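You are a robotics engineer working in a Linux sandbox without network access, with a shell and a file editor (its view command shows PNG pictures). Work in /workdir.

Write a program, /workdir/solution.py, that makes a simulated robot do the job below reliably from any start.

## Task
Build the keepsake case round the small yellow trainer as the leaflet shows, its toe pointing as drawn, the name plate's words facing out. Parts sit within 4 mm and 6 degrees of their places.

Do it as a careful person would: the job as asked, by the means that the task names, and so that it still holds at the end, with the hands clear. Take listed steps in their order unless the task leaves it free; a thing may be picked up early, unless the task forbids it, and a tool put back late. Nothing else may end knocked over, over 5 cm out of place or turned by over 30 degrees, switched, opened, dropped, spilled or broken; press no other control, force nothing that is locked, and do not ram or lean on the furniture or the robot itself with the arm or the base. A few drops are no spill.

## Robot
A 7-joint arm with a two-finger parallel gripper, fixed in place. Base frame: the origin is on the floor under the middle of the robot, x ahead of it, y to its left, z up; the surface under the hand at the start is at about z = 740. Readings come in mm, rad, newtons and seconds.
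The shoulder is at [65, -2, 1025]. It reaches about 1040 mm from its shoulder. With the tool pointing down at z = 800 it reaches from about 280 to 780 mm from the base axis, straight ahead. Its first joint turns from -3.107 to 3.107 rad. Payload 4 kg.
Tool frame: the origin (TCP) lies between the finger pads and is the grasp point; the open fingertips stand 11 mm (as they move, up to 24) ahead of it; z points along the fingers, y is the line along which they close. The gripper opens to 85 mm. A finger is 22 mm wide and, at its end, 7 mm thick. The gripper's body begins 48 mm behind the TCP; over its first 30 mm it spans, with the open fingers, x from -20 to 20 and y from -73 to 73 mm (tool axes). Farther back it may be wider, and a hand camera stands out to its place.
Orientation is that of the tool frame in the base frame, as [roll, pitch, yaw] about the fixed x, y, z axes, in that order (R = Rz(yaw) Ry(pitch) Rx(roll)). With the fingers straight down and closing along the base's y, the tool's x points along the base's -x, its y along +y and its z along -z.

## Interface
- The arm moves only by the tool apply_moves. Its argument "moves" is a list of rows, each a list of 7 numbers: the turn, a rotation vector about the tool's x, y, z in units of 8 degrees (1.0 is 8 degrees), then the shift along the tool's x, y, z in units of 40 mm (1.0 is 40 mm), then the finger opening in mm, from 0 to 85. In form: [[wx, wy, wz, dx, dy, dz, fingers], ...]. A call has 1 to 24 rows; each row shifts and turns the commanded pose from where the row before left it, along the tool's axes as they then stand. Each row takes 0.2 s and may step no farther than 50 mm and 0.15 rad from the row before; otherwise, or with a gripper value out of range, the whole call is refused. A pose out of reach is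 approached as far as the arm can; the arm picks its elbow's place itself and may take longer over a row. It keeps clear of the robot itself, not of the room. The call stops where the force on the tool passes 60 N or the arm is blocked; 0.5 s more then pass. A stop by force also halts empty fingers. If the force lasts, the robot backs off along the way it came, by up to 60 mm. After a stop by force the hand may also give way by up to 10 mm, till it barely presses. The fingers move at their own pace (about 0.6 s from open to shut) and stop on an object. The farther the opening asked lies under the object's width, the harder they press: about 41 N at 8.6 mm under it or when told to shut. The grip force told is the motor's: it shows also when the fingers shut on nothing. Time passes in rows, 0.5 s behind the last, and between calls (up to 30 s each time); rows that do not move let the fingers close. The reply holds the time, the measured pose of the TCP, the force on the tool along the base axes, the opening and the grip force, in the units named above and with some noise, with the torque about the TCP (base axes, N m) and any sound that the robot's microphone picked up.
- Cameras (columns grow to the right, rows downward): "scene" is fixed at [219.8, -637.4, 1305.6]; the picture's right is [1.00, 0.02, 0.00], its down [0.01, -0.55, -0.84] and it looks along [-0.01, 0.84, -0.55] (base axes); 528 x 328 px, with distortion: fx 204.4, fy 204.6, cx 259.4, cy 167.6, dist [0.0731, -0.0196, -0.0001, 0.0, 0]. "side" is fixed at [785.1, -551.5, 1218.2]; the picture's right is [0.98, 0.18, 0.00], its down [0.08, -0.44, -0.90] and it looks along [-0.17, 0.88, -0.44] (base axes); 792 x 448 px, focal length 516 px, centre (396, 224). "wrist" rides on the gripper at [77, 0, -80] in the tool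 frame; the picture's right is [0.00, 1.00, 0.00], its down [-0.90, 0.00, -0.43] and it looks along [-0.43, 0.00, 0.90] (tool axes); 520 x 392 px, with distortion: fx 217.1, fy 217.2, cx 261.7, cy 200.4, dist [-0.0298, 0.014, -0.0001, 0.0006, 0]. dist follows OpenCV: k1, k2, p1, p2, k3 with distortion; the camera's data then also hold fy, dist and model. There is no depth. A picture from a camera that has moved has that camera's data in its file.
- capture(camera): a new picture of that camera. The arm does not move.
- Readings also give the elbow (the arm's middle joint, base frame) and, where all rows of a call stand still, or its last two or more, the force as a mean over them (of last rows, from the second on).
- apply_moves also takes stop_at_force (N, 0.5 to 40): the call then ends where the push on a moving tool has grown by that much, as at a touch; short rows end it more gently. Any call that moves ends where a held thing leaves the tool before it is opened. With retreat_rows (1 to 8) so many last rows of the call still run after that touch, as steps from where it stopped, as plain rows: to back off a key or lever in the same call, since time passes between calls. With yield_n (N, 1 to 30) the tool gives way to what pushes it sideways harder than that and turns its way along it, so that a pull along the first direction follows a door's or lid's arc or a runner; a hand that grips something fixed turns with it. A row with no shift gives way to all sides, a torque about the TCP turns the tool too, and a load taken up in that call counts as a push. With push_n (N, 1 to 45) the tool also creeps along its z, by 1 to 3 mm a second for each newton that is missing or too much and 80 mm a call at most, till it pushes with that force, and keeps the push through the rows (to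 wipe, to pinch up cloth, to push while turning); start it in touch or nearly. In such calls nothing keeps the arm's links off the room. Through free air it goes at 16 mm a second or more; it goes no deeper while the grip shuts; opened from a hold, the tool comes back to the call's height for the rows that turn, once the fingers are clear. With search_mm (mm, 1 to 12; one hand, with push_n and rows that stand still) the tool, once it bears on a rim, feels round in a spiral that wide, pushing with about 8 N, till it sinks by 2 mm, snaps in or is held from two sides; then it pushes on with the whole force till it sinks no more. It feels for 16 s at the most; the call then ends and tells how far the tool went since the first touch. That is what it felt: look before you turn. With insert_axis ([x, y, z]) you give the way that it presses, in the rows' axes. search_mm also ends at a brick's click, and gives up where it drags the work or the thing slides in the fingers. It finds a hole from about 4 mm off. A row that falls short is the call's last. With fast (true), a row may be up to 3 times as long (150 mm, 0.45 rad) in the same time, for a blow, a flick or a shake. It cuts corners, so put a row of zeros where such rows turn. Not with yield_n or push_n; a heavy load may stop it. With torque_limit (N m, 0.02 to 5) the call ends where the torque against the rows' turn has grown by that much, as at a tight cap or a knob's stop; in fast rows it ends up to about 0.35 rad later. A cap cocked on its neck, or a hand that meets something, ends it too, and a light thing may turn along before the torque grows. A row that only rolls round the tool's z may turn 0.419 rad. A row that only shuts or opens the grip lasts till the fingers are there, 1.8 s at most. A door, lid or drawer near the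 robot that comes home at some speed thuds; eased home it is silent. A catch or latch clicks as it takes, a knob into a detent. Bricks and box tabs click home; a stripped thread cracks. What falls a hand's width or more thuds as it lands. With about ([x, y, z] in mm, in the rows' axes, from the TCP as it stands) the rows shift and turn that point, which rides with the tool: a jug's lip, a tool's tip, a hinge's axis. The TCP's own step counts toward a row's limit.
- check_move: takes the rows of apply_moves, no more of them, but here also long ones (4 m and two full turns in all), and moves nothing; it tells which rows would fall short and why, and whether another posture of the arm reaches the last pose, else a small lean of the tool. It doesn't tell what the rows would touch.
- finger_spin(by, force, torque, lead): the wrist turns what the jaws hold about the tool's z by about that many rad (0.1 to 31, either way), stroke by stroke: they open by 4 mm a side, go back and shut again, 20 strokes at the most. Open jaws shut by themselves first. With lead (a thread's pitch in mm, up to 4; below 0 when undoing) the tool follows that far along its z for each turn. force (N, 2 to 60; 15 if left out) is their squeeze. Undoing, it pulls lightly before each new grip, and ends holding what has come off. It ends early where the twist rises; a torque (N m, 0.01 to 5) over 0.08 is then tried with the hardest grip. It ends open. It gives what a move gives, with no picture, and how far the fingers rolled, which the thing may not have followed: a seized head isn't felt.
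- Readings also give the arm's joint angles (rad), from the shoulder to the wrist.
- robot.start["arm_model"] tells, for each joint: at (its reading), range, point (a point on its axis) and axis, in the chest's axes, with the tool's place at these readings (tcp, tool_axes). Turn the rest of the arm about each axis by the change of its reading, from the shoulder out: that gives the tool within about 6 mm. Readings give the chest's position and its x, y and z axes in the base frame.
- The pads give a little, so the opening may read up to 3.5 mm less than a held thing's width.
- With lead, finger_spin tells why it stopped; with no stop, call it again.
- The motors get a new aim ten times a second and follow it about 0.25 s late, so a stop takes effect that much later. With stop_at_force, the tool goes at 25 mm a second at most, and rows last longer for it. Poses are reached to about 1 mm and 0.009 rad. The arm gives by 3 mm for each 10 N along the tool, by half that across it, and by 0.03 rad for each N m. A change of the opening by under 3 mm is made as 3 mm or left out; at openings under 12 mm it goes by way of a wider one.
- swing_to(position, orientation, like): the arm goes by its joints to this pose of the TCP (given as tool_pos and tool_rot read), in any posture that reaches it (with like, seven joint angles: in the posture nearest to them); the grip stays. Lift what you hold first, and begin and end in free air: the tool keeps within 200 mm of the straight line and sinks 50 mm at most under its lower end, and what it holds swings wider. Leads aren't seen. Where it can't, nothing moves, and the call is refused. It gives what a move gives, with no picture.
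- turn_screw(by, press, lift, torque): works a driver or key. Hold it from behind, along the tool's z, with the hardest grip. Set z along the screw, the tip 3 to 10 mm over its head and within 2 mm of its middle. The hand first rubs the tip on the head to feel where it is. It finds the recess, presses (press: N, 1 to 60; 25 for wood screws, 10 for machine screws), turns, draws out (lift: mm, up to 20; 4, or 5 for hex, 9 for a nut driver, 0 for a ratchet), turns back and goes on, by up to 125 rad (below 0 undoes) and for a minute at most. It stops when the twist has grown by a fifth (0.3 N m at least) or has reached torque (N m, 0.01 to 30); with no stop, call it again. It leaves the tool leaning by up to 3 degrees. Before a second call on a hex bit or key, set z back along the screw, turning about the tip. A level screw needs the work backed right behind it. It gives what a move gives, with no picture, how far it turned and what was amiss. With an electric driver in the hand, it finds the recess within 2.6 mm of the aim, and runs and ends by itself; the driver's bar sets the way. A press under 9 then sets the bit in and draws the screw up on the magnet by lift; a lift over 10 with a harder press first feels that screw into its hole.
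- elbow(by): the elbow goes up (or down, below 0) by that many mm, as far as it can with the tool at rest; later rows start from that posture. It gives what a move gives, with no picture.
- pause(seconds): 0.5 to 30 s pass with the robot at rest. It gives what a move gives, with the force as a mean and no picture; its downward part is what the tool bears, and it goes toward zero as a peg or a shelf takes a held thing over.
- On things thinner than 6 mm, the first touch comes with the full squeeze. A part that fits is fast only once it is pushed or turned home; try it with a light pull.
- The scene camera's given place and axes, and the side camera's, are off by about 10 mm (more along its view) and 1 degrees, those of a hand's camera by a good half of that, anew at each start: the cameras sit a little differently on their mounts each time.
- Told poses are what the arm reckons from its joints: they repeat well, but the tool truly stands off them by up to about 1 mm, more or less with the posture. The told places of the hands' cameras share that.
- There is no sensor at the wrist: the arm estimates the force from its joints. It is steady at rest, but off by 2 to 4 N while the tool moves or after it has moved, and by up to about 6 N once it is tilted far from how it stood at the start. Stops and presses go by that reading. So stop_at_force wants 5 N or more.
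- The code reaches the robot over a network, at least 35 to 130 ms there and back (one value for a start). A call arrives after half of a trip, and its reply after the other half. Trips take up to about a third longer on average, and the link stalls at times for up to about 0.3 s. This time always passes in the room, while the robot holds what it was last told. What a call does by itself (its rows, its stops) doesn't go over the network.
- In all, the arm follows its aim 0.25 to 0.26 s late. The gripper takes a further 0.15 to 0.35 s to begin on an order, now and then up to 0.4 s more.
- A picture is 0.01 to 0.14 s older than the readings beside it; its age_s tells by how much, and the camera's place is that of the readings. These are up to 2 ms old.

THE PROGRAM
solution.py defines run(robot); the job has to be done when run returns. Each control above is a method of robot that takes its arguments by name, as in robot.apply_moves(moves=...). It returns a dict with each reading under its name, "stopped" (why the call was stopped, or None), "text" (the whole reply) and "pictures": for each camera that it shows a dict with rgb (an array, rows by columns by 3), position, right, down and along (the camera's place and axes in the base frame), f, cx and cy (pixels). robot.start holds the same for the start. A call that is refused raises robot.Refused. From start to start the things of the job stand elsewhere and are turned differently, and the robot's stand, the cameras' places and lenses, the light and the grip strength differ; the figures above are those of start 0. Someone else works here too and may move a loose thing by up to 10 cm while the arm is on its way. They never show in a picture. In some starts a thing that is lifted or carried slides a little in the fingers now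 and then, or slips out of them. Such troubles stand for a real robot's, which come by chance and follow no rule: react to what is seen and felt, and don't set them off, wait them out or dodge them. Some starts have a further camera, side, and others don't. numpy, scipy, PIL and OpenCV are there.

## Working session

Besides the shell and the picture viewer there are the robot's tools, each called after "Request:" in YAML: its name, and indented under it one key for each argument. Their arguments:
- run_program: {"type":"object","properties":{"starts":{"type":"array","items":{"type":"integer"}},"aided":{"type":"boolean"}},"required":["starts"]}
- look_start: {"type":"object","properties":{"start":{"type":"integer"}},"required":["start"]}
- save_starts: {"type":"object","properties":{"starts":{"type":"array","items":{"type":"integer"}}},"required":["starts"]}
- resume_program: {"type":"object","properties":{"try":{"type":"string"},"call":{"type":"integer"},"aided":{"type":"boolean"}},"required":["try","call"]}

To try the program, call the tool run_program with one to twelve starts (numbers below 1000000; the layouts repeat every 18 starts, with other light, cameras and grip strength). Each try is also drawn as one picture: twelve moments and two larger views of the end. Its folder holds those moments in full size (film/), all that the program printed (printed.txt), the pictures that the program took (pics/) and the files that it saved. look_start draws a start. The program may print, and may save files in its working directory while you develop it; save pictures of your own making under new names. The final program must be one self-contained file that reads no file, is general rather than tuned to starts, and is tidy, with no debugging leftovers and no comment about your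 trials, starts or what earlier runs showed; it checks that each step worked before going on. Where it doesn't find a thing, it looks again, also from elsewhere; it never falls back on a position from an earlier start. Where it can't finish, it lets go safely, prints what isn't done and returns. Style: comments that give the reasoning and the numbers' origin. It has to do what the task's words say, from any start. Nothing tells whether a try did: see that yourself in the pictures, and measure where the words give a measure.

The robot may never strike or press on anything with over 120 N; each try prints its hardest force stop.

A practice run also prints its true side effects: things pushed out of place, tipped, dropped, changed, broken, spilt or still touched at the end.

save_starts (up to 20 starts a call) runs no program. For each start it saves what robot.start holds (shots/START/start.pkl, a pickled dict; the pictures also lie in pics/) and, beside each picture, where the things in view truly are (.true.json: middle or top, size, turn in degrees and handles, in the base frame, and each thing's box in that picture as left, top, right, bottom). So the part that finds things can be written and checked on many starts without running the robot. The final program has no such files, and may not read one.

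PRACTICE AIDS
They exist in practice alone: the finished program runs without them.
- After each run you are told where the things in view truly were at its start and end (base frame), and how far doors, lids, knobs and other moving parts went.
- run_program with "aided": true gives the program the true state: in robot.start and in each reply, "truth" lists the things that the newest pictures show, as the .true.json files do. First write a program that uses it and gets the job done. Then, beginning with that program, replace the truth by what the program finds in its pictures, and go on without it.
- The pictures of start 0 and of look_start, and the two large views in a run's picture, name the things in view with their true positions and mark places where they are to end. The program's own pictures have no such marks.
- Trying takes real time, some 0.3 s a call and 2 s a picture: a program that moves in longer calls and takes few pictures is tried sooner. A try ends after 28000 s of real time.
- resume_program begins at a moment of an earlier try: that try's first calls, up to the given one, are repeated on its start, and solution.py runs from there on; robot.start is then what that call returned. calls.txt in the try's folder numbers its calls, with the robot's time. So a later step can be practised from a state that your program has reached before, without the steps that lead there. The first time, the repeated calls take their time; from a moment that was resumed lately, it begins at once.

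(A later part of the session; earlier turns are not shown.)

```bash
cd /workdir && cut -c1-210 runs/022_start50/log.txt | sed -n 1,200p
```

```text
  18.4 v3 survey: {'base': (array([492., 196.,  41.]), 0.79), 'rack': (array([ 678.,    8., -138.]), 0.83), 'board': (array([703., -19., 132.]), 0.85), 'leaflet': (array([664., 291., -46.]), 0.85), 'trainer': (
  58.1 v7 calibrated: base {sup 0.98/0.95 n1922 d [ 0.  0.  0.  0.  0. -0.] ±[0. 0. 0. 0. 0. 0.] TRUE-EST[0.1 0.6 -0.5 yaw 0.1 tilt 0]} [-5.97  5.56  1.08 -0.37 -0.09  0.85]
  58.1 v7 twins: rack [0.78]
  58.1 v7 settled: rack {sup 0.78/0.59 n290 d [-0.7  0.2 -0.2  0.   0.   0. ] ±[0.2 0.1 0.2 0.  0.  0.1] TRUE-EST[21.3 -543.1 -1.2 yaw 0.6 tilt 0]}
  58.1 v7 twins: board [0.99]
  58.1 v7 settled: board {sup 0.99/0.98 n266 d [ 0.   0.   0.1  0.   0.  -0. ] ±[0.1 0.1 0.2 0.  0.  0. ] TRUE-EST[1.2 -0.3 -0.8 yaw -0.4 tilt 0]}
  58.1 v7 twins: leaflet [0.0]
  58.1 v7 settled: leaflet {sup 0.00/0.00 n0 d [0. 0. 0. 0. 0. 0.] ±[3. 3. 0. 0. 0. 1.] TRUE-EST[3.2 -1.4 1.0 yaw 0.0 tilt 0]}
  58.1 v7 twins: trainer [0.84, 0.29]
  58.1 v7 settled: trainer {sup 0.84/0.78 n406 d [ 0.1 -0.1  0.   0.   0.   0. ] ±[0.1 0.2 0.2 0.  0.  0.1] TRUE-EST[0.1 0.7 -0.3 yaw -0.0 tilt 0]}
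  58.1 v7 twins: lid [0.9]
  58.1 v7 settled: lid {sup 0.90/0.90 n172 d [-0.1 -0.  -0.   0.1 -0.1  0. ] ±[0.3 0.4 0.5 0.2 0.2 0.2] TRUE-EST[4.9 0.6 -0.9 yaw -0.4 tilt 3]}
  58.1 v7 right way: rack [1.08 1.22]
  58.1 v7 right way: board [0.66 2.4 ]
  91.4 v8 confirm: rack {sup 0.85/0.85 n13 d [-0.3  0.  -0.   0.   0.   0.1] ±[0.3 2.  0.3 0.  0.  0.3]}
  91.4 v8 twins: back wall [0.2, 0.19]
  91.4 v8 located: back wall {sup 0.20/0.20 n348 d [-0.  -0.1  0.1  0.   0.  -0.1] ±[0.2 0.1 0.2 0.  0.  0. ] TRUE-EST[-39.6 539.8 -0.8 yaw 2.4 tilt 0]}
 101.2 v10 twins: rack [0.13]
 101.2 v10 found again: rack {sup 0.13/0.04 n127 d [-0.4  0.2 -0.   0.   0.   0.2] ±[0.6 0.4 0.3 0.  0.  0.3]}
 115.7 v12 twins: rack [0.11]
 115.7 v12 found again: rack {sup 0.11/0.08 n257 d [ 0.   2.6 -0.   0.   0.  -0.3] ±[0.4 0.4 0.3 0.  0.  0.2]}
 148.4 v16 review: base {sup 0.95/0.92 n1079 d [ 0.   1.1 -1.5  0.   0.   0. ] ±[0.1 0.1 0.1 0.  0.  0. ] TRUE-EST[0.1 -0.5 1.0 yaw 0.1 tilt 0]}
 148.4 v16 review: rack {sup 1.00/1.00 n145 d [ 0.6  0.3 -0.5  0.   0.  -0. ] ±[0.1 0.1 0.2 0.  0.  0.1]}
 148.4 v16 review: board {sup 0.91/0.86 n204 d [-0.5  0.1 -0.5  0.   0.   0. ] ±[0.1 0.1 0.2 0.  0.  0.1] TRUE-EST[-0.7 0.2 -0.2 yaw -0.4 tilt 0]}
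 148.4 v16 review: trainer {sup 0.86/0.86 n314 d [-0.4  0.  -0.6  0.   0.   0.5] ±[0.1 0.1 0.2 0.  0.  0.1] TRUE-EST[0.5 0.6 0.2 yaw -0.5 tilt 0]}
 148.4 v16 review: lid {sup 0.90/0.86 n437 d [ 3.3 -1.4 -2.7 -0.8  1.2 -0.5] ±[0.1 0.1 0.2 0.1 0.1 0.1] TRUE-EST[1.2 1.7 1.9 yaw 0.0 tilt 3]}
 196.4 v19 ways: [-0.15 -0.19 -0.2  -0.29]
 196.4 v19 sought: back wall {sup 0.12/0.11 n445 d [-0.6 -0.4  2.6  0.3 -0.8  0.4] ±[0.2 0.5 0.5 0.6 0.2 0.3] TRUE-EST[550.3 -53.2 252.9 yaw 72.6 tilt 0]} -0.05 [-0.   -1.    0.03]
 242.0 v23 review: base {sup 0.96/0.91 n2318 d [-0.  -0.2  0.   0.   0.  -0. ] ±[0.  0.  0.1 0.  0.  0. ] TRUE-EST[0.2 -0.3 1.0 yaw 0.1 tilt 0]}
 242.0 v23 review: rack {sup 0.95/0.90 n429 d [ 0.2 -0.3 -0.7  0.   0.   0. ] ±[0.1 0.1 0.2 0.  0.  0.1]}
 242.0 v23 review: board {sup 0.94/0.90 n561 d [ 0.3  0.  -0.5  0.   0.   0. ] ±[0.1 0.1 0.1 0.  0.  0. ] TRUE-EST[-1.0 0.1 0.3 yaw -0.4 tilt 0]}
 242.0 v23 review: trainer {sup 0.85/0.85 n938 d [ 0.2  0.1 -0.9  0.   0.   0.2] ±[0.1 0.1 0.1 0.  0.  0.1] TRUE-EST[0.3 0.5 1.1 yaw -0.7 tilt 0]}
 242.0 v23 review: lid {sup 0.87/0.82 n1005 d [ 0.3 -0.2 -0.2 -0.1  0.1 -0.1] ±[0.1 0.1 0.1 0.1 0.1 0.1] TRUE-EST[0.9 1.9 2.1 yaw 0.1 tilt 3]}
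 270.4 v24 refused: 3 [ 2.04  0.48  0.    1.97  0.97  0.89 -2.19] [1.185, 0.988, -0.023, 0.742, -0.188, 1.689, -0.634]
 273.5 v24 refused: 2 [ 2.04  0.48  0.    1.97  0.97  0.89 -2.19] [1.621, 0.737, 0.005, 1.351, 0.377, 1.293, -1.4]
 273.5 v24 refused: 1 [ 1.83  0.61  0.    1.66  0.67  1.09 -1.8 ] [1.621, 0.737, 0.005, 1.351, 0.377, 1.293, -1.4]
 274.9 v24 refused: 0 [ 1.83  0.61  0.    1.66  0.67  1.09 -1.8 ] [1.726, 0.674, 0.007, 1.504, 0.522, 1.194, -1.592]
 276.4 v24 refused: 1 [ 2.04  0.48  0.    1.97  0.97  0.89 -2.19] [1.745, 0.613, -0.129, 1.662, 0.744, 1.131, -1.857]
 276.4 v24 refused: 0 [ 1.89  0.55 -0.06  1.82  0.86  1.01 -2.03] [1.745, 0.613, -0.129, 1.662, 0.744, 1.131, -1.857]
 277.9 v24 refused: 0 [ 2.04  0.48  0.    1.97  0.97  0.89 -2.19] [1.721, 0.574, -0.316, 1.806, 0.962, 1.112, -2.112]
   [swing_to] 301.4 stopped=the arm was blocked (hand on something outside); the commanded pose is now the measured one sound=None F=[-0.6, -2.0, -0.8] gap=85.1
Trouble with the back wall: the arm was stopped on its way (the arm was blocked (hand on something outside); the commanded pose is now the measured one).
 309.9 v27 refused: 3 [ 2.14  0.28  0.    1.89  0.77  1.18 -2.04] [1.208, 0.625, -0.014, 1.094, -0.047, 1.489, -0.733]
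 312.7 v27 refused: 2 [ 2.14  0.28  0.    1.89  0.77  1.18 -2.04] [1.686, 0.452, 0.007, 1.492, 0.356, 1.333, -1.381]
 312.7 v27 refused: 1 [ 1.91  0.36  0.    1.69  0.56  1.25 -1.71] [1.686, 0.452, 0.007, 1.492, 0.356, 1.333, -1.381]
 312.7 v27 refused: 0 [ 1.8   0.41  0.01  1.59  0.46  1.29 -1.55] [1.686, 0.452, 0.007, 1.492, 0.356, 1.333, -1.381]
 314.5 v27 refused: 0 [ 1.91  0.36  0.    1.69  0.56  1.25 -1.71] [1.613, 0.426, -0.267, 1.583, 0.557, 1.346, -1.634]
 316.2 v27 refused: 1 [ 2.14  0.28  0.    1.89  0.77  1.18 -2.04] [1.545, 0.414, -0.515, 1.681, 0.728, 1.367, -1.873]
 316.2 v27 refused: 0 [ 1.84  0.35 -0.26  1.79  0.75  1.27 -1.96] [1.545, 0.414, -0.515, 1.681, 0.728, 1.367, -1.873]
 317.7 v27 refused: 0 [ 2.14  0.28  0.    1.89  0.77  1.18 -2.04] [1.513, 0.426, -0.73, 1.778, 0.892, 1.412, -2.094]
 341.6 v30 review: base {sup 0.91/0.89 n593 d [-0.5 -1.3 -0.2  0.   0.   0.2] ±[0.1 0.2 0.2 0.  0.  0.1] TRUE-EST[0.7 1.0 1.2 yaw -0.1 tilt 0]}
 341.6 v30 review: rack {sup 1.00/1.00 n15 d [-0.7  0.9 -0.   0.   0.   0.2] ±[0.8 1.  0.3 0.  0.  0.5] TRUE-EST[-18.7 542.3 0.7 yaw 0.4 tilt 0]}
 341.6 v30 review: board {sup 1.00/1.00 n13 d [-1.4 -0.5 -0.1  0.   0.   0.3] ±[1.  1.  0.3 0.  0.  0.5]}
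 341.6 v30 review: trainer {sup 0.00/0.00 n0 d [0. 0. 0. 0. 0. 0.] ±[2.  2.  0.4 0.  0.  1.5] TRUE-EST[0.3 0.5 1.1 yaw -0.7 tilt 0]}
 341.6 v30 review: lid {sup 0.00/0.00 n0 d [0. 0. 0. 0. 0. 0.] ±[2. 2. 2. 2. 2. 1.] TRUE-EST[0.9 1.9 2.1 yaw 0.1 tilt 3]}
 353.8 v31 refused: 3 [ 1.93  0.28  0.    2.13  0.91  0.95 -2.18] [1.025, 0.599, -0.002, 1.375, -0.206, 1.454, -0.586]
 356.9 v31 refused: 2 [ 1.93  0.28  0.    2.13  0.91  0.95 -2.18] [1.464, 0.44, -0.014, 1.749, 0.356, 1.21, -1.381]
 356.9 v31 refused: 1 [ 1.7   0.36 -0.01  1.94  0.63  1.08 -1.78] [1.464, 0.44, -0.014, 1.749, 0.356, 1.21, -1.381]
 358.3 v31 refused: 0 [ 1.7   0.36 -0.01  1.94  0.63  1.08 -1.78] [1.587, 0.4, 0.003, 1.843, 0.485, 1.145, -1.567]
 359.7 v31 refused: 1 [ 1.93  0.28  0.    2.13  0.91  0.95 -2.18] [1.623, 0.361, -0.105, 1.941, 0.665, 1.1, -1.812]
 359.7 v31 refused: 0 [ 1.78  0.32 -0.05  2.04  0.79  1.02 -2.  ] [1.623, 0.361, -0.105, 1.941, 0.665, 1.1, -1.812]
 361.2 v31 refused: 0 [ 1.93  0.28  0.    2.13  0.91  0.95 -2.18] [1.576, 0.333, -0.3, 2.03, 0.846, 1.084, -2.054]
 363.2 v31 refused: 3 [ 1.89  0.4   0.    2.13  1.01  0.86 -2.29] [1.377, 0.36, -0.695, 2.115, 1.059, 1.15, -2.334]
 363.2 v31 refused: 2 [ 1.64  0.38 -0.35  2.12  1.03  1.01 -2.31] [1.377, 0.36, -0.695, 2.115, 1.059, 1.15, -2.334]
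 363.2 v31 refused: 1 [ 1.51  0.37 -0.52  2.12  1.05  1.08 -2.32] [1.377, 0.36, -0.695, 2.115, 1.059, 1.15, -2.334]
 363.2 v31 refused: 0 [ 1.44  0.36 -0.61  2.12  1.05  1.11 -2.33] [1.377, 0.36, -0.695, 2.115, 1.059, 1.15, -2.334]
 364.6 v31 refused: 0 [ 1.51  0.37 -0.52  2.12  1.05  1.08 -2.32] [1.382, 0.382, -0.688, 2.112, 1.068, 1.147, -2.344]
 365.4 v31 refused: 1 [ 1.64  0.38 -0.35  2.12  1.03  1.01 -2.31] [1.386, 0.401, -0.681, 2.114, 1.08, 1.14, -2.356]
 366.7 v31 refused: 0 [ 1.64  0.38 -0.35  2.12  1.03  1.01 -2.31] [1.515, 0.391, -0.508, 2.117, 1.056, 1.075, -2.33]
 367.6 v31 refused: 2 [ 1.89  0.4   0.    2.13  1.01  0.86 -2.29] [1.518, 0.407, -0.504, 2.114, 1.066, 1.072, -2.342]
 367.6 v31 refused: 1 [ 1.71  0.4  -0.25  2.12  1.04  0.97 -2.31] [1.518, 0.407, -0.504, 2.114, 1.066, 1.072, -2.342]
 367.6 v31 refused: 0 [ 1.61  0.4  -0.38  2.12  1.05  1.02 -2.33] [1.518, 0.407, -0.504, 2.114, 1.066, 1.072, -2.342]
 368.5 v31 refused: 0 [ 1.71  0.4  -0.25  2.12  1.04  0.97 -2.31] [1.524, 0.424, -0.497, 2.117, 1.084, 1.063, -2.361]
 369.3 v31 refused: 1 [ 1.89  0.4   0.    2.13  1.01  0.86 -2.29] [1.524, 0.438, -0.492, 2.115, 1.096, 1.058, -2.372]
 369.3 v31 refused: 0 [ 1.71  0.42 -0.25  2.12  1.05  0.96 -2.33] [1.524, 0.438, -0.492, 2.115, 1.096, 1.058, -2.372]
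 370.3 v31 refused: 0 [ 1.89  0.4   0.    2.13  1.01  0.86 -2.29] [1.532, 0.456, -0.483, 2.114, 1.114, 1.061, -2.389]
 373.0 v32 refused: 3 [ 1.93  0.28  0.    2.13  0.91  0.95 -2.18] [1.527, 0.45, -0.48, 2.112, 1.127, 1.045, -2.402]
 373.0 v32 refused: 2 [ 1.73  0.36 -0.24  2.12  1.02  1.   -2.29] [1.527, 0.45, -0.48, 2.112, 1.127, 1.045, -2.402]
 373.0 v32 refused: 1 [ 1.63  0.41 -0.36  2.12  1.07  1.02 -2.35] [1.527, 0.45, -0.48, 2.112, 1.127, 1.045, -2.402]
 373.0 v32 refused: 0 [ 1.58  0.43 -0.42  2.11  1.1   1.03 -2.37] [1.527, 0.45, -0.48, 2.112, 1.127, 1.045, -2.402]
 374.1 v32 refused: 0 [ 1.63  0.41 -0.36  2.12  1.07  1.02 -2.35] [1.531, 0.44, -0.483, 2.114, 1.119, 1.058, -2.393]
 374.9 v32 refused: 1 [ 1.73  0.36 -0.24  2.12  1.02  1.   -2.29] [1.534, 0.428, -0.487, 2.117, 1.108, 1.072, -2.384]
 374.9 v32 refused: 0 [ 1.63  0.4  -0.36  2.12  1.06  1.03 -2.34] [1.534, 0.428, -0.487, 2.117, 1.108, 1.072, -2.384]
 375.8 v32 refused: 0 [ 1.73  0.36 -0.24  2.12  1.02  1.   -2.29] [1.538, 0.415, -0.492, 2.119, 1.096, 1.084, -2.374]
 376.6 v32 refused: 2 [ 1.93  0.28  0.    2.13  0.91  0.95 -2.18] [1.534, 0.401, -0.496, 2.117, 1.082, 1.091, -2.356]
 376.6 v32 refused: 1 [ 1.73  0.34 -0.25  2.13  1.    1.02 -2.27] [1.534, 0.401, -0.496, 2.117, 1.082, 1.091, -2.356]
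 376.6 v32 refused: 0 [ 1.63  0.37 -0.37  2.12  1.04  1.06 -2.31] [1.534, 0.401, -0.496, 2.117, 1.082, 1.091, -2.356]
 377.5 v32 refused: 0 [ 1.73  0.34 -0.25  2.13  1.    1.02 -2.27] [1.51, 0.398, -0.534, 2.114, 1.072, 1.117, -2.344]
 378.4 v32 refused: 1 [ 1.93  0.28  0.    2.13  0.91  0.95 -2.18] [1.48, 0.389, -0.576, 2.112, 1.066, 1.138, -2.339]
 378.4 v32 refused: 0 [ 1.7   0.33 -0.29  2.12  0.99  1.04 -2.26] [1.48, 0.389, -0.576, 2.112, 1.066, 1.138, -2.339]
 379.2 v32 refused: 0 [ 1.93  0.28  0.    2.13  0.91  0.95 -2.18] [1.447, 0.386, -0.623, 2.117, 1.068, 1.157, -2.344]
 402.6 v34 ways: [1.14 1.05 0.2  0.14]
 402.6 v34 sought: back wall {sup 0.66/0.56 n2545 d [-0.1 -0.   0.  -0.   0.  -0. ] ±[0. 0. 0. 0. 0. 0.] TRUE-EST[-0.4 0.6 -0.3 yaw 0.2 tilt 0]} 0.86 [-0.  0.  1.]
 402.6 v34 plan: back wall 0.9 38 1 [  0.     0.   -12.03 180.     0.     0.  ]
 428.2 v35 gripped: back wall 4.0 [ 0.27  0.   -0.35  0.   -0.15 -0.  ] {sup 0.73/0.57 n97 d [-0.   0.1 -0.1  0.   0.5  0. ] ±[0.4 0.1 1.3 0.1 0.7 0.1] TRUE-EST[-0.6 0.7 0.6 yaw 0.3 tilt 0]} believed TRUE-EST[-
 430.3 v35 plan: back wall 0.8 1 1 [  0.     0.   -12.03 180.     0.     0.  ]
 442.1 v36 hover: back wall believed TRUE-EST[0.1 1.0 -13.7 yaw 0.1 tilt 0]
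 442.1 v36 confirm: base {sup 0.93/0.91 n157 d [ 0.1  0.1  1.4  0.   0.  -0.2] ±[0.1 0.1 0.2 0.  0.  0.1] TRUE-EST[0.6 1.0 -0.2 yaw 0.1 tilt 0]}
   [apply_moves] 447.3 stopped=stopped in row 13: the force on the tool changed by as much as was asked; the commanded pose now lies on the row's line, as far along as the tool got sound=None F=[0.0, -0.1, -0.2
 447.3 v36 felt: back wall [0 0] 13.9 [ 0.  -0.1 -0.2]
   [apply_moves] 453.0 stopped=stopped in row 7: the force on the tool changed by as much as was asked; the commanded pose now lies on the row's line, as far along as the tool got sound=None F=[-0.3, -1.9, -0.1
 453.0 v36 felt: back wall [ 0 -6] 26.7 [-0.3 -1.9 -0.1]
 459.6 v36 felt: back wall [0 0] 0.2 [-1.5 -1.7  6.9]
 459.6 v36 handy: [0. 0. 0. 0. 0. 0.]
   TRUTH NEW case back wall [448.0, 235.0, 805.0] 40.0 0 was [448.0, 235.0, 820.0] 40.0
 471.4 v37 confirm: base {sup 0.97/0.94 n230 d [0.3 0.2 0.1 0.  0.  0. ] ±[0.1 0.1 0.1 0.  0.  0. ] TRUE-EST[0.3 0.8 -0.6 yaw 0.1 tilt 0]}
 471.4 v37 placed: back wall {sup 0.96/0.88 n387 d [ 0.1 -0.2  1.1  0.   0.  -0. ] ±[0.1 0.  0.1 0.  0.  0. ] TRUE-EST[-0.2 0.6 -0.6 yaw 0.1 tilt 0]} [ 0.07 -0.16  1.07  0.    0.   -0.05]
 479.6 v38 confirm: board {sup 0.95/0.89 n42 d [ 0.2 -0.3  0.1  0.   0.   0.1] ±[0.2 0.2 0.3 0.  0.  0.1] TRUE-EST[-1.2 0.4 0.2 yaw -0.5 tilt 0]}
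 479.6 v38 twins: left post [0.92]
 479.6 v38 located: left post {sup 0.92/0.83 n101 d [-0.   0.   0.1  0.   0.  -0.1] ±[0.1 0.1 0.3 0.  0.  0.6] TRUE-EST[-1.3 -0.1 -0.7 yaw -0.0 tilt 0]}
 479.6 v38 plan: left post 1.1 26 1 [  0.     0.    -9.58 180.     0.     0.  ]
 489.2 v39 before the grip: left post {sup 0.84/0.57 n306 d [-0.1  0.2  0.5  0.   0.  -1.1] ±[0.1 0.  0.2 0.  0.  0.3] TRUE-EST[-1.2 -0.3 -1.2 yaw 1.1 tilt 0]} {sup 0.79/0.27 n210 d [-0.5  0.1  0.   0.   0.  -0
 495.4 v40 gripped: left post 18.1 [ 0.27  0.   -0.04  0.    0.11  0.  ] {sup 0.66/0.53 n143 d [-0.3  0.   0.7  0.1  2.8 -0. ] ±[0.6 0.1 0.7 0.1 0.3 0.3] TRUE-EST[-2.6 -0.5 0.6 yaw 0.0 tilt 0]} believed TRUE-ES
 497.5 v40 plan: left post 0.9 1 1 [  0.     0.    -9.58 180.     0.     0.  ]
 511.3 v41 hover: left post believed TRUE-EST[-0.7 0.2 -1.2 yaw -0.1 tilt 0]
 511.3 v41 confirm: base {sup 0.99/0.98 n128 d [0.  0.1 0.  0.  0.  0.1] ±[0.1 0.1 0.2 0.  0.  0.1] TRUE-EST[0.3 0.6 -0.5 yaw 0.0 tilt 0]}
 518.4 v41 felt: left post [0 0] 0.9 [-1.8 -1.9  8.2]
   TRUTH NEW grooved post [425.0, 86.0, 804.0] 40.0 0 was [425.0, 85.0, 834.0] 40.0
 529.8 v42 confirm: base {sup 0.99/0.97 n215 d [-0.1  0.  -0.3  0.   0.  -0. ] ±[0.1 0.1 0.1 0.  0.  0.1] TRUE-EST[0.4 0.6 -0.2 yaw 0.1 tilt 0]}
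 529.8 v42 placed: left post {sup 0.99/0.90 n213 d [-0.9  0.2  0.1  0.   0.  -0.7] ±[0.2 0.  0.3 0.  0.  0.3] TRUE-EST[0.6 0.6 -0.6 yaw 0.7 tilt 0]} [-0.86  0.21  0.11  0.    0.   -0.67]
 538.2 v43 confirm: board {sup 1.00/1.00 n42 d [ 0.  -0.1  0.   0.   0.  -0.1] ±[0.2 0.2 0.3 0.  0.  0.1] TRUE-EST[-1.3 0.6 -0.5 yaw -0.4 tilt 0]}
 538.2 v43 twins: right post [0.85]
 538.2 v43 located: right post {sup 0.85/0.70 n102 d [ 0.  -0.  -0.   0.   0.   0.2] ±[0.1 0.1 0.3 0.  0.  0.6] TRUE-EST[-1.0 0.5 -0.4 yaw -0.8 tilt 0]}
 538.2 v43 plan: right post 2.7 12 1 [   0.     -0.     -9.58  127.28 -127.28   -0.  ]
 551.9 v44 before the grip: right post {sup 0.91/0.60 n246 d [ 0.1  0.3  0.6  0.   0.  -0.2] ±[0.  0.1 0.2 0.  0.  0.3] TRUE-EST[-1.1 0.1 -1.0 yaw -0.6 tilt 0]} {sup 0.92/0.70 n162 d [ 0.2  0.4  0.1  0.   0.  -
 557.8 v45 gripped: right post 18.1 [-0.43 -0.    0.05 -0.    0.    0.  ] {sup 0.82/0.82 n96 d [-0.7  0.3  0.1  0.2  0.3  0.3] ±[0.5 0.1 0.7 0.1 0.2 0.3] TRUE-EST[-1.1 -0.4 0.1 yaw 0.5 tilt 0]} believed TRUE-ES
 559.9 v45 plan: right post 0.9 1 1 [   0.     -0.     -9.58  127.28 -127.28   -0.  ]
 577.6 v46 hover: right post believed TRUE-EST[1.0 0.5 -2.2 yaw 0.2 tilt 0]
 577.6 v46 confirm: base {sup 0.99/0.98 n78 d [-0.2  0.2 -0.3  0.   0.  -0.2] ±[0.1 0.2 0.3 0.  0.  0.1] TRUE-EST[0.7 0.4 -0.2 yaw 0.3 tilt 0]}
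 584.6 v46 felt: right post [0 0] 2.8 [-2.5 -0.8  8.7]
   TRUTH NEW grooved post [598.0, 231.0, 804.0] 130.0 0 was [598.0, 231.0, 833.0] 130.0
 595.6 v47 confirm: base {sup 0.99/0.96 n201 d [ 0.2 -0.3 -0.1  0.   0.   0.2] ±[0.1 0.1 0.1 0.  0.  0.1] TRUE-EST[0.4 0.7 -0.4 yaw 0.1 tilt 0]}
 595.6 v47 placed: right post {sup 0.84/0.64 n210 d [-0.  -0.7  0.   0.   0.   0.4] ±[0.  0.2 0.3 0.  0.  0.3] TRUE-EST[1.2 1.2 -0.5 yaw -0.3 tilt 0]} [-0.04 -0.69  0.02  0.    0.    0.36]
 605.8 v49 twins: trainer [0.74, 0.43]
 605.8 v49 located: trainer {sup 0.74/0.74 n214 d [-0.3 -0.2  0.6  0.   0.   0.5] ±[0.1 0.1 0.3 0.  0.  0.1] TRUE-EST[0.5 0.6 -0.7 yaw -0.4 tilt 0]}
 605.8 v49 plan: trainer 1.2 9 1 [ -74.93   -0.     67.82  123.66 -123.66   -7.56]
 617.0 v50 before the grip: trainer {sup 0.75/0.75 n314 d [ 0.1 -0.   0.   0.   0.   0. ] ±[0.1 0.1 0.2 0.  0.  0.1] TRUE-EST[0.5 0.6 -0.8 yaw -0.4 tilt 0]} {sup 0.85/0.83 n100 d [ 0.6  0.2 -0.6  0.   0.   0. ]
 623.0 v51 gripped: trainer 7.2 [-0.16 -0.   -0.44  0.    0.1   0.  ] {sup 0.52/0.52 n89 d [-4.8  0.2  9.7 -0.3  2.9  0.3] ±[0.4 0.2 0.5 0.2 0.3 0.2] TRUE-EST[1.9 -4.8 9.2 yaw 0.5 tilt 0]} believed TRUE-EST[0.4
 625.0 v51 plan: trainer 1.0 1 1 [ -74.93   -0.     67.82  123.66 -123.66   -7.56]
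 635.3 v52 hover: trainer believed TRUE-EST[0.1 -0.2 -0.6 yaw 0.1 tilt 0]
 635.3 v52 confirm: base {sup 0.99/0.98 n144 d [0.5 0.2 0.1 0.  0.  0.1] ±[0.1 0.1 0.1 0.  0.  0.1] TRUE-EST[-0.1 0.6 -0.6 yaw 0.0 tilt 0]}
   [apply_moves] 643.1 stopped=stopped in row 8: the force on the tool changed by as much as was asked; the commanded pose now lies on the row's line, as far along as the tool got sound=None F=[0.1, -1.6, 1.5] 
 643.1 v52 felt: trainer [0 0] 0.5 [ 0.1 -1.6  1.5]
   TRUTH NEW small yellow trainer [480.0, 196.0, 797.0] 40.0 0 was [480.0, 196.0, 851.0] 40.0
 649.7 v53 confirm: base {sup 0.94/0.91 n184 d [ 0.2 -0.1  0.   0.   0.  -0. ] ±[0.1 0.1 0.2 0.  0.  0.1] TRUE-EST[-0.3 0.6 -0.5 yaw 0.1 tilt 0]}
 649.7 v53 placed: trainer {sup 0.78/0.76 n105 d [ 0.  -0.2  0.3  0.   0.  -0.2] ±[0.2 0.1 0.3 0.  0.  0.2] TRUE-EST[-1.1 0.2 -0.8 yaw 0.3 tilt 0]} [ 0.02 -0.19  0.3   0.    0.   -0.18]
 653.6 v54 confirm: rack {sup 0.97/0.96 n32 d [ 0.9  0.9  0.   0.   0.  -0.2] ±[0.3 0.5 0.3 0.  0.  0.1]}
 653.6 v54 twins: left pane [0.23]
 653.6 v54 located: left pane {sup 0.23/0.23 n103 d [-0.2  0.  -0.   0.   0.  -0. ] ±[0.4 0.4 0.3 0.2 0.  0.3] TRUE-EST[-23.4 544.2 -15.6 yaw 0.9 tilt 2]}
 662.9 v56 twins: rack [0.27]
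 662.9 v56 found again: rack {sup 0.27/0.16 n135 d [-0.3 -1.  -0.   0.   0.   0.6] ±[0.3 0.3 0.3 0.  0.  0.2]}
 678.5 v58 twins: rack [0.13]
 678.5 v58 found again: rack {sup 0.13/0.09 n157 d [-1.5  0.3  0.   0.   0.   0.3] ±[0.3 0.6 0.3 0.  0.  0.2]}
 713.2 v62 review: base {sup 0.82/0.77 n349 d [-0.7  1.2 -1.5  0.   0.   0. ] ±[0.1 0.2 0.2 0.  0.  0.1] TRUE-EST[0.4 -0.6 1.0 yaw 0.0 tilt 0]}
 713.2 v62 review: rack {sup 1.00/1.00 n152 d [-0.4 -0.6 -0.9  0.   0.  -0. ] ±[0.2 0.2 0.2 0.  0.  0.1]}
 713.2 v62 review: board {sup 0.95/0.93 n241 d [-0.2  0.4 -0.5  0.   0.  -0. ] ±[0.1 0.1 0.2 0.  0.  0.1] TRUE-EST[-1.0 0.2 0.0 yaw -0.4 tilt 0]}
 713.2 v62 review: trainer {sup 0.72/0.69 n191 d [ 0.8 -1.  -0.2  0.   0.  -0.7] ±[0.2 0.3 0.3 0.  0.  0.3] TRUE-EST[-1.2 -0.2 1.2 yaw 0.7 tilt 0]}
 713.2 v62 review: lid {sup 0.84/0.83 n533 d [-0.1  0.7  0.9 -0.3 -0.  -0.1] ±[0.1 0.1 0.2 0.2 0.1 0.1] TRUE-EST[1.0 1.1 1.3 yaw 0.2 tilt 3]}
 754.1 v66 ways: [-0.31 -0.34 -0.41 -0.46 -0.51 -0.54 -0.55 -0.66]
 754.1 v66 sought: left pane {sup 0.16/0.13 n997 d [ 0.6 -1.5 -1.2  0.6  0.3 -0. ] ±[0.2 0.2 0.2 0.3 0.2 0.2] TRUE-EST[29.5 116.2 414.2 yaw -2.6 tilt 2]} -0.10 [-0.92  0.38  0.  ]
 796.6 v70 review: base {sup 0.85/0.80 n1193 d [-0.6 -0.3 -0.   0.   0.  -0.1] ±[0.1 0.1 0.1 0.  0.  0. ] TRUE-EST[0.9 -0.3 1.0 yaw 0.2 tilt 0]}
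 796.6 v70 review: rack {sup 0.69/0.56 n739 d [-0.8 -0.2 -0.1  0.   0.   0.1] ±[0.1 0.1 0.1 0.  0.  0. ]}
 796.6 v70 review: board {sup 0.97/0.95 n684 d [-0.  -0.3 -0.3  0.   0.  -0. ] ±[0.1 0.1 0.1 0.  0.  0. ] TRUE-EST[-1.0 0.4 0.4 yaw -0.3 tilt 0]}
 796.6 v70 review: trainer {sup 0.71/0.67 n554 d [-0.1  0.4  0.1  0.   0.   0.3] ±[0.1 0.2 0.2 0.  0.  0.2] TRUE-EST[-0.6 -0.3 1.1 yaw 0.5 tilt 0]}
 796.6 v70 review: lid {sup 0.85/0.81 n1395 d [-0.2 -0.   0.5  0.2  0.3 -0.2] ±[0.1 0.1 0.1 0.1 0.1 0. ] TRUE-EST[1.0 1.2 0.7 yaw 0.3 tilt 3]}
 832.5 v72 ways: [0.41 0.41 0.4  0.4  0.31 0.31 0.31 0.31]
 832.5 v72 sought: left pane {sup 0.50/0.50 n103 d [-0.5 -0.7 -5.   0.5 -0.1 -1.6] ±[3.7 3.2 0.2 4.8 0.5 4.3] TRUE-EST[498.8 -13.0 -423.7 yaw -1.3 tilt 2]} -0.02 [ 0.09 -1.    0.01]
Stopped: the left pane is not to be found. Not in place: left pane, right pane, long pane, name plate, lid.
cpu 177
```

```bash
cd /workdir && cat src/c_see.py src/e_fit.py
```

```text
# --------------------------------------------------------------------------- pictures

class View:
    """A picture of the wrist camera, with the hand as it stood."""

    def __init__(self, picture, tool, opening):
        self.rgb = picture['rgb']
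        self.image = self.rgb.astype(np.float32)
        self.tool, self.opening = tool, opening
        self.focal = np.array([picture['f'], picture.get('fy', picture['f'])])
        self.centre = np.array([picture['cx'], picture['cy']])
        self.dist = picture.get('dist', [0.0] * 5)
        self.in_front = fingers(opening).at(tool)

    def behind(self, solids):
        """The same view, knowing of more that is in the way."""
        view = copy.copy(self)
        view.in_front = self.in_front + solids
        return view

    def keen(self):
        """The same view with the redness as a fourth colour, which is what a pane changes most."""
        view = copy.copy(self)
        view.image = np.dstack([0.7 * self.image, 400 * chroma(self)[..., 0]])
        return view

    def pixels(self, points, mount):
        """Where points (..., 3) show; `mount` is the camera's pose in the tool frame."""
        local = carry(inv(self.tool @ mount), points)
        depth = np.maximum(local[..., 2], 1.0)
        x, y = np.clip(local[..., 0] / depth, -2, 2), np.clip(local[..., 1] / depth, -2, 2)
        k1, k2, p1, p2, k3 = self.dist
        r = x * x + y * y
        gain = 1 + r * (k1 + r * (k2 + r * k3))
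        bent = [x * gain + 2 * p1 * x * y + p2 * (r + 2 * x * x),
                y * gain + p1 * (r + 2 * y * y) + 2 * p2 * x * y]
        return np.stack(bent, -1) * self.focal + self.centre

    def rays(self, mount):
        """The line of sight of every pixel, as a unit vector."""
        pixels = np.indices(self.rgb.shape[1::-1], float).T.reshape(-1, 1, 2)
        flat = cv2.undistortPoints((pixels - self.centre) / self.focal, np.eye(3), np.array(self.dist))
        rays = np.c_[flat[:, 0], np.ones(len(flat))] @ (self.tool @ mount)[:3, :3].T
        return (rays / np.linalg.norm(rays, axis=1)[:, None]).reshape(self.rgb.shape)

    def eye(self, mount):
        return (self.tool @ mount)[:3, 3]

    def shows(self, points, mount):
        """Which points (n, 3) are in the picture and not behind the fingers."""
        pixels = self.pixels(points, mount)
        inside = ((pixels > 3) & (pixels < np.array(self.rgb.shape[1::-1]) - 4)).all(1)
        inside[inside] = ~self.in_front.hide(self.eye(mount), points[inside], slack=-1.5)
        return inside


def told_mount(picture, tool):
    """The wrist camera's pose in the tool frame as told, which is off by up to some 12 mm."""
    camera = shift(*picture['position'])
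    axes = np.column_stack([picture['right'], picture['down'], picture['along']])
    camera[:3, :3] = Rotation.from_matrix(axes).as_matrix()
    return inv(tool) @ camera


def sample(image, pixels):
    """The image's values at pixels (rows, columns, 2), between the pixel centres too."""
    return cv2.remap(image, pixels.astype(np.float32), None, cv2.INTER_CUBIC,
                     borderMode=cv2.BORDER_REPLICATE)


# --------------------------------------------------------------------------- measuring by edges

class Trace:
    """A model's edges as points in one view, and how sharp the picture is across each."""

    PITCH = 0.25  # pixels between the samples across an edge

    def __init__(self, view, mount, edges, solids, reach):
        lengths = np.linalg.norm(edges[:, 1] - edges[:, 0], axis=1)
        counts = np.clip(lengths / 3, 2, 24).astype(int)
        which = np.repeat(np.arange(len(edges)), counts)
        share = np.concatenate([(np.arange(count) + 1) / (count + 1) for count in counts])
        ways = (edges[:, 1] - edges[:, 0])[which]
        points = edges[which, 0] + share[:, None] * ways
        pixels = view.pixels(points, mount)
        along = view.pixels(points + ways / lengths[which, None], mount) - pixels
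        scale = np.linalg.norm(along, axis=1)
        shown = view.shows(points, mount) & ~solids.hide(view.eye(mount), points) & (scale > 0.15)
        self.view, self.points, self.pixels = view, points[shown], pixels[shown]
        self.which = which[shown]
        along = along[shown] / scale[shown, None]
        self.across = np.column_stack([along[:, 1], -along[:, 0]])
        self.offsets = np.arange(-reach, reach + self.PITCH / 2, self.PITCH)
        self.strength = np.zeros((len(self.points), len(self.offsets)), np.float32)
        if shown.any():
            # The change of colour over 1.5 pixels, three lines side by side against the grain.
            spots = np.arange(-reach - 0.75, reach + 0.75 + self.PITCH / 2, self.PITCH)
            lines = self.pixels[:, None] + spots[:, None] * self.across[:, None]
            colour = sum(sample(view.image, lines + side * along[:, None]) for side in (-1, 0, 1)) / 3
            self.strength = np.linalg.norm(colour[:, 6:] - colour[:, :-6], axis=2)

    def slopes(self, frame, mount):
        """Pixels across each edge for a unit of step() of the thing in `frame`, and of the mount."""
        moved = [self.view.pixels(carry(frame @ step(unit) @ inv(frame), self.points), mount)
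                 for unit in 0.01 * np.eye(6)]
        moved += [self.view.pixels(self.points, mount @ step(unit)) for unit in 0.01 * np.eye(6)]
        return ((np.array(moved) - self.pixels) * self.across).sum(2).T / 0.01

    def nearest(self, least):
        """For each point, the offset of the best edge, nearer ones preferred, and if there is one."""
        g, rows = self.strength, np.arange(len(self.points))
        peak = (g[:, 1:-1] >= g[:, :-2]) & (g[:, 1:-1] > g[:, 2:]) & (g[:, 1:-1] > least)
        nearness = 1 / (1 + (2 * self.offsets[1:-1] / self.offsets[-1]) ** 2)
        k = (peak * np.sqrt(g[:, 1:-1]) * nearness).argmax(1) + 1
        a, b, c = g[rows, k - 1], g[rows, k], g[rows, k + 1]
        return self.offsets[k] + self.PITCH * (a - c) / np.minimum(2 * (a - 2 * b + c), -1e-6), peak.any(1)


class Fit:
    """Moves a model until its edges lie on those in the views.

    It is free to move by step() in `frame`, about as far as the six `spread` values say (0: not
    at all). With `hunt`, every place within that many spreads is tried before it is refined.
    """

    LEAST = 9.0   # the weakest change of colour that counts as an edge; the grain makes about 4
    NOISE = 0.6   # pixels; more than an edge point's scatter, as neighbours share their errors

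    def __init__(self, edges, solids, pose, others, views, mount, frame, spread,
                 hunt=0.0, reaches=(3, 2, 1.5, 1.5), mount_spread=(0,) * 6):
        self.model, self.others, self.views = (edges, solids), others, views
        self.start, self.start_mount, self.frame = pose, mount, frame
        self.spread = np.r_[spread, mount_spread].astype(float)
        self.change = np.zeros(12)
        if hunt:
            self.hunt(hunt)
        for reach in reaches:
            self.refine(reach)
        traces = self.traces(1.5)
        found = [trace.nearest(self.LEAST) for trace in traces]
        self.hits = np.concatenate([there & (np.abs(offset) < 0.8) for offset, there in found])
        self.which = np.concatenate([trace.which for trace in traces])
        self.support = self.hits.sum() / max(len(self.hits), 12)
        # A model that is off along its length still finds its long edges, so those along its x and
        # along its y are also counted apart. Edges under 8 mm are too short to be told apart.
        spans = np.abs(edges[:, 1] - edges[:, 0])[self.which]
        groups = [self.hits[(spans.argmax(1) == way) & (spans.max(1) > 8)] for way in (0, 1)]
        self.weakest = min([self.support] + [group.mean() for group in groups if len(group) >= 10])

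    @property
    def pose(self):
        return self.frame @ step(self.change[:6]) @ inv(self.frame) @ self.start

    @property
    def mount(self):
        return self.start_mount @ step(self.change[6:])

    def traces(self, reach):
        edges, solids = self.model
        return [Trace(view, self.mount, carry(self.pose, edges), solids.at(self.pose) + self.others, reach)
                for view in self.views]

    def slopes(self, traces):
        frame = self.frame @ step(self.change[:6])
        return np.concatenate([trace.slopes(frame, self.mount) for trace in traces])

    def hunt(self, spreads):
        """Try a grid, about a pixel fine, over the three freedoms that move the edges most."""
        slopes = self.slopes(self.traces(1))
        if len(slopes) < 6:
            return
        sweep = np.sqrt((slopes ** 2).mean(0)) * self.spread * spreads
        free = [k for k in np.argsort(-sweep)[:3] if sweep[k] > 0]
        grid = np.array(list(itertools.product(*[
            np.linspace(-1, 1, 2 * int(min(sweep[k], 15)) + 3) * self.spread[k] * spreads for k in free])))
        reach = int(min(np.abs(slopes[:, free]).dot(grid[-1]).max(), 60)) + 2
        strength = np.concatenate([trace.strength for trace in self.traces(reach)])
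        strength = strength / (strength + 2 * self.LEAST)   # a faint edge counts nearly like a bold one
        score = -0.002 * len(slopes) * ((grid / self.spread[free]) ** 2).sum(1)
        for slope, profile in zip(slopes[:, free], strength):
            spots = np.round((grid @ slope + reach) / Trace.PITCH).astype(int)
            score += profile[np.clip(spots, 0, len(profile) - 1)]
        self.change[free] = grid[score.argmax()]

    def refine(self, reach):
        """Least squares on the edges found within `reach` pixels, stray ones weighted down."""
        traces = self.traces(reach)
        offsets, there = map(np.concatenate, zip(*[trace.nearest(self.LEAST) for trace in traces]))
        free = self.spread > 0
        slopes, offsets = self.slopes(traces)[there][:, free], offsets[there]
        prior, change = self.spread[free] ** -2, np.zeros(free.sum())
        for _ in range(5):
            weight = self.NOISE ** -2 / (1 + ((offsets - slopes @ change) / (reach / 3)) ** 2)
            normal = slopes.T @ (slopes * weight[:, None]) + np.diag(prior)
            change = np.linalg.solve(normal, slopes.T @ (weight * offsets) - prior * self.change[free])
        self.change[free] += change
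        self.doubt = np.zeros(12)
        self.doubt[free] = np.sqrt(np.diag(np.linalg.inv(normal)))
```

```bash
cd /workdir && cat src/d_search.py; cat dev/vw.py; ls dev; head -c 600 runs/022_start50/log.txt; ls runs/022_start50; grep -n "swing_to" runs/022_start50/calls.txt | sed -n 1,3p | cut -c1-300
```

```text
# --------------------------------------------------------------------------- finding by colour

# Each material's log(red/green) and log(green/blue), less those of the blue-grey table.
MATERIALS = dict(table=(0, 0), white=(0.09, 0.05), pine=(0.17, 0.24), oak=(0.37, 0.37),
                 felt=(-0.06, -0.26), yellow=(0.30, 0.75))


def chroma(view):
    logs = np.log(cv2.GaussianBlur(view.rgb, (0, 0), 0.8).astype(np.float32) + 8)
    return logs[..., :2] - logs[..., 1:]


def table_chroma(views):
    """The light's cast: the table is the least red of the greyish things, and fills much."""
    values = np.concatenate([chroma(view)[:230:2, ::2].reshape(-1, 2) for view in views])
    values = values[np.abs(values[:, 1]) < 0.15]
    return np.median(values[values[:, 0] < np.percentile(values[:, 0], 45)], axis=0)


def materials(view, cast):
    """Each pixel's nearest material, as an index; the first ratio varies half as much."""
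    values = np.minimum(chroma(view) - cast, (1.0, 0.75))[:, :, None]
    return (((values - np.array(list(MATERIALS.values()))) * (2, 1)) ** 2).sum(3).argmin(2)


def ring(x0, x1, y0, y1, z, grow=0.0, count=8):
    """Points along the sides of a level rectangle that is grown by `grow`."""
    x0, x1, y0, y1 = x0 - grow, x1 + grow, y0 - grow, y1 + grow
    along = (np.arange(count) + 0.5) / count
    return ([(x0 + (x1 - x0) * t, y, z) for t in along for y in (y0, y1)]
            + [(x, y0 + (y1 - y0) * t, z) for t in along for x in (x0, x1)])


def search(marks, views, mount, cast, middle, radius, yaws, cell):
    """The upright pose within `radius` of `middle` at which most marks show their colour.

    Marks are groups of (materials, points of the thing). Returns the pose and the share of
    points that agree, each group counting the same and a point that isn't shown as 0.3.
    """
    extent = max(np.linalg.norm(np.array(points)[:, :2], axis=1).max() for _, points in marks)
    inner, border = int(radius / cell), int(extent / cell) + 1
    ticks = cell * np.arange(-inner - border, inner + border + 1.0)
    labels = [materials(view, cast) for view in views]

    def level(z):
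        """For each material, the share of the views that show it at this height."""
        points = np.stack(np.broadcast_arrays(ticks[:, None], ticks, z), -1).reshape(-1, 3) + middle
        votes = np.zeros((len(MATERIALS), len(points)), np.float32)
        for view, label in zip(views, labels):
            shown = np.flatnonzero(view.shows(points, mount))
            column, row = np.round(view.pixels(points[shown], mount)).astype(int).T
            votes[label[row, column], shown] += 1
        return votes.reshape(-1, len(ticks), len(ticks))

    levels = {z: level(z) for z in {point[2] for _, points in marks for point in points}}
    layers = []
    for names, points in marks:
        wanted = [list(MATERIALS).index(name) for name in names.split()]
        for z in {point[2] for point in points}:
            total = levels[z].sum(0)
            share = np.where(total > 0, levels[z][wanted].sum(0) / np.maximum(total, 1), 0.3)
            layers.append(((share / len(points) / len(marks)).astype(np.float32),
                           [point for point in points if point[2] == z]))
    size, best = 2 * inner + 1, (None, -1.0)
    for yaw in yaws:
        score = np.zeros((size, size), np.float32)
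        for layer, points in layers:
            for i, j in np.round(carry(turn(z=yaw), points)[:, :2] / cell).astype(int) + border:
                score += layer[i:i + size, j:j + size]
        score = cv2.GaussianBlur(score, (0, 0), 1.0)
        i, j = np.unravel_index(score.argmax(), score.shape)
        if score[i, j] > best[1]:
            best = shift(*middle) @ shift(cell * (i - inner), cell * (j - inner)) @ turn(z=yaw), score[i, j]
    return best

exec(open('/workdir/dev/off.py').read())
import re
_t=open('/workdir/dev/tail.py').read()
exec(_t[_t.index('_NAMES'):_t.index('_LOG=')])
def views(run):
    L=pickle.load(open(f'/workdir/runs/{run}/views.pkl','rb')); out=[]
    for d in L:
        v=View(d['pic']['wrist'],d['tool'],d['gap']); v.d=d; out.append(v)
    return out
def lines(run):
    f=f'/workdir/runs/{run}/log.txt'
    if not os.path.exists(f): f=f'/workdir/runs/{run}/printed.txt'
    out=[]
    for l in open(f):
        m=re.match(r'\s*([\d.]+) v(\d+) ([^:]+): (.*)',l)
        if m: out.append((int(m[2]),m[3],m[4]))
    return out
def find(run,tag,name): return [k for k,t,r in lines(run) if t==tag and r.startswith(name)]
def terr(v,name,pose):
    L=[t for t in v.d['truth'] or [] if t['name']==_NAMES[name]]
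    if not L: return np.full(5,np.nan)
    c=carry(pose,_CENTRE[name]); t=min(L,key=lambda t:np.linalg.norm(c-t['centre']))
    per=90 if 'post' in name or name in('rack','board') else 180
    return np.r_[(t['centre']-c)@pose[:3,:3],(t['yaw']-yaw_of(pose)+per/2)%per-per/2,t['tilt']]
SH={t.name:t.shape for g in kit() for t in g}
def others(v,name):
    h=v.d['held'] and v.d['held'][0]
    return sum((SH[n].solids.at(p) for n,p in v.d['things'].items() if n not in(name,h) and not SH[n].glass),Boxes())
Ms.pkl
Ms2.pkl
cal0.py
cal1.py
drop.py
ed.py
exp_drop.py
exp_mech.py
exp_raise.py
exp_rec.py
lg.sh
load5.py
lost.py
m1.pkl
mk.sh
mkx.sh
mont.py
motion.py
off.py
plan.py
resc.py
shoe3d.py
shoeC.pkl
slides.py
t.py
tail.py
vis0.py
vw.py
  18.4 v3 survey: {'base': (array([492., 196.,  41.]), 0.79), 'rack': (array([ 678.,    8., -138.]), 0.83), 'board': (array([703., -19., 132.]), 0.85), 'leaflet': (array([664., 291., -46.]), 0.85), 'trainer': (array([700.,  69.,  42.]), 0.82), 'lid': (array([793., -81.,  31.]), 0.98)}
  58.1 v7 calibrated: base {sup 0.98/0.95 n1922 d [ 0.  0.  0.  0.  0. -0.] ±[0. 0. 0. 0. 0. 0.] TRUE-EST[0.1 0.6 -0.5 yaw 0.1 tilt 0]} [-5.97  5.56  1.08 -0.37 -0.09  0.85]
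  58.1 v7 twins: rack [0.78]
  58.1 v7 settled: rack {sup 0.78/0.59 n290 d [-0.7  0.2 -0.2  0.   0.   0. ] ±[0.2 0.1 0.2 0.  0.  0.1] TRUEcalls.txt
film
film.png
log.txt
pics
printed.txt
solution.py
views.pkl
1:1 7.6 s swing_to
4:4 10.7 s swing_to
7:7 13.9 s swing_to
```

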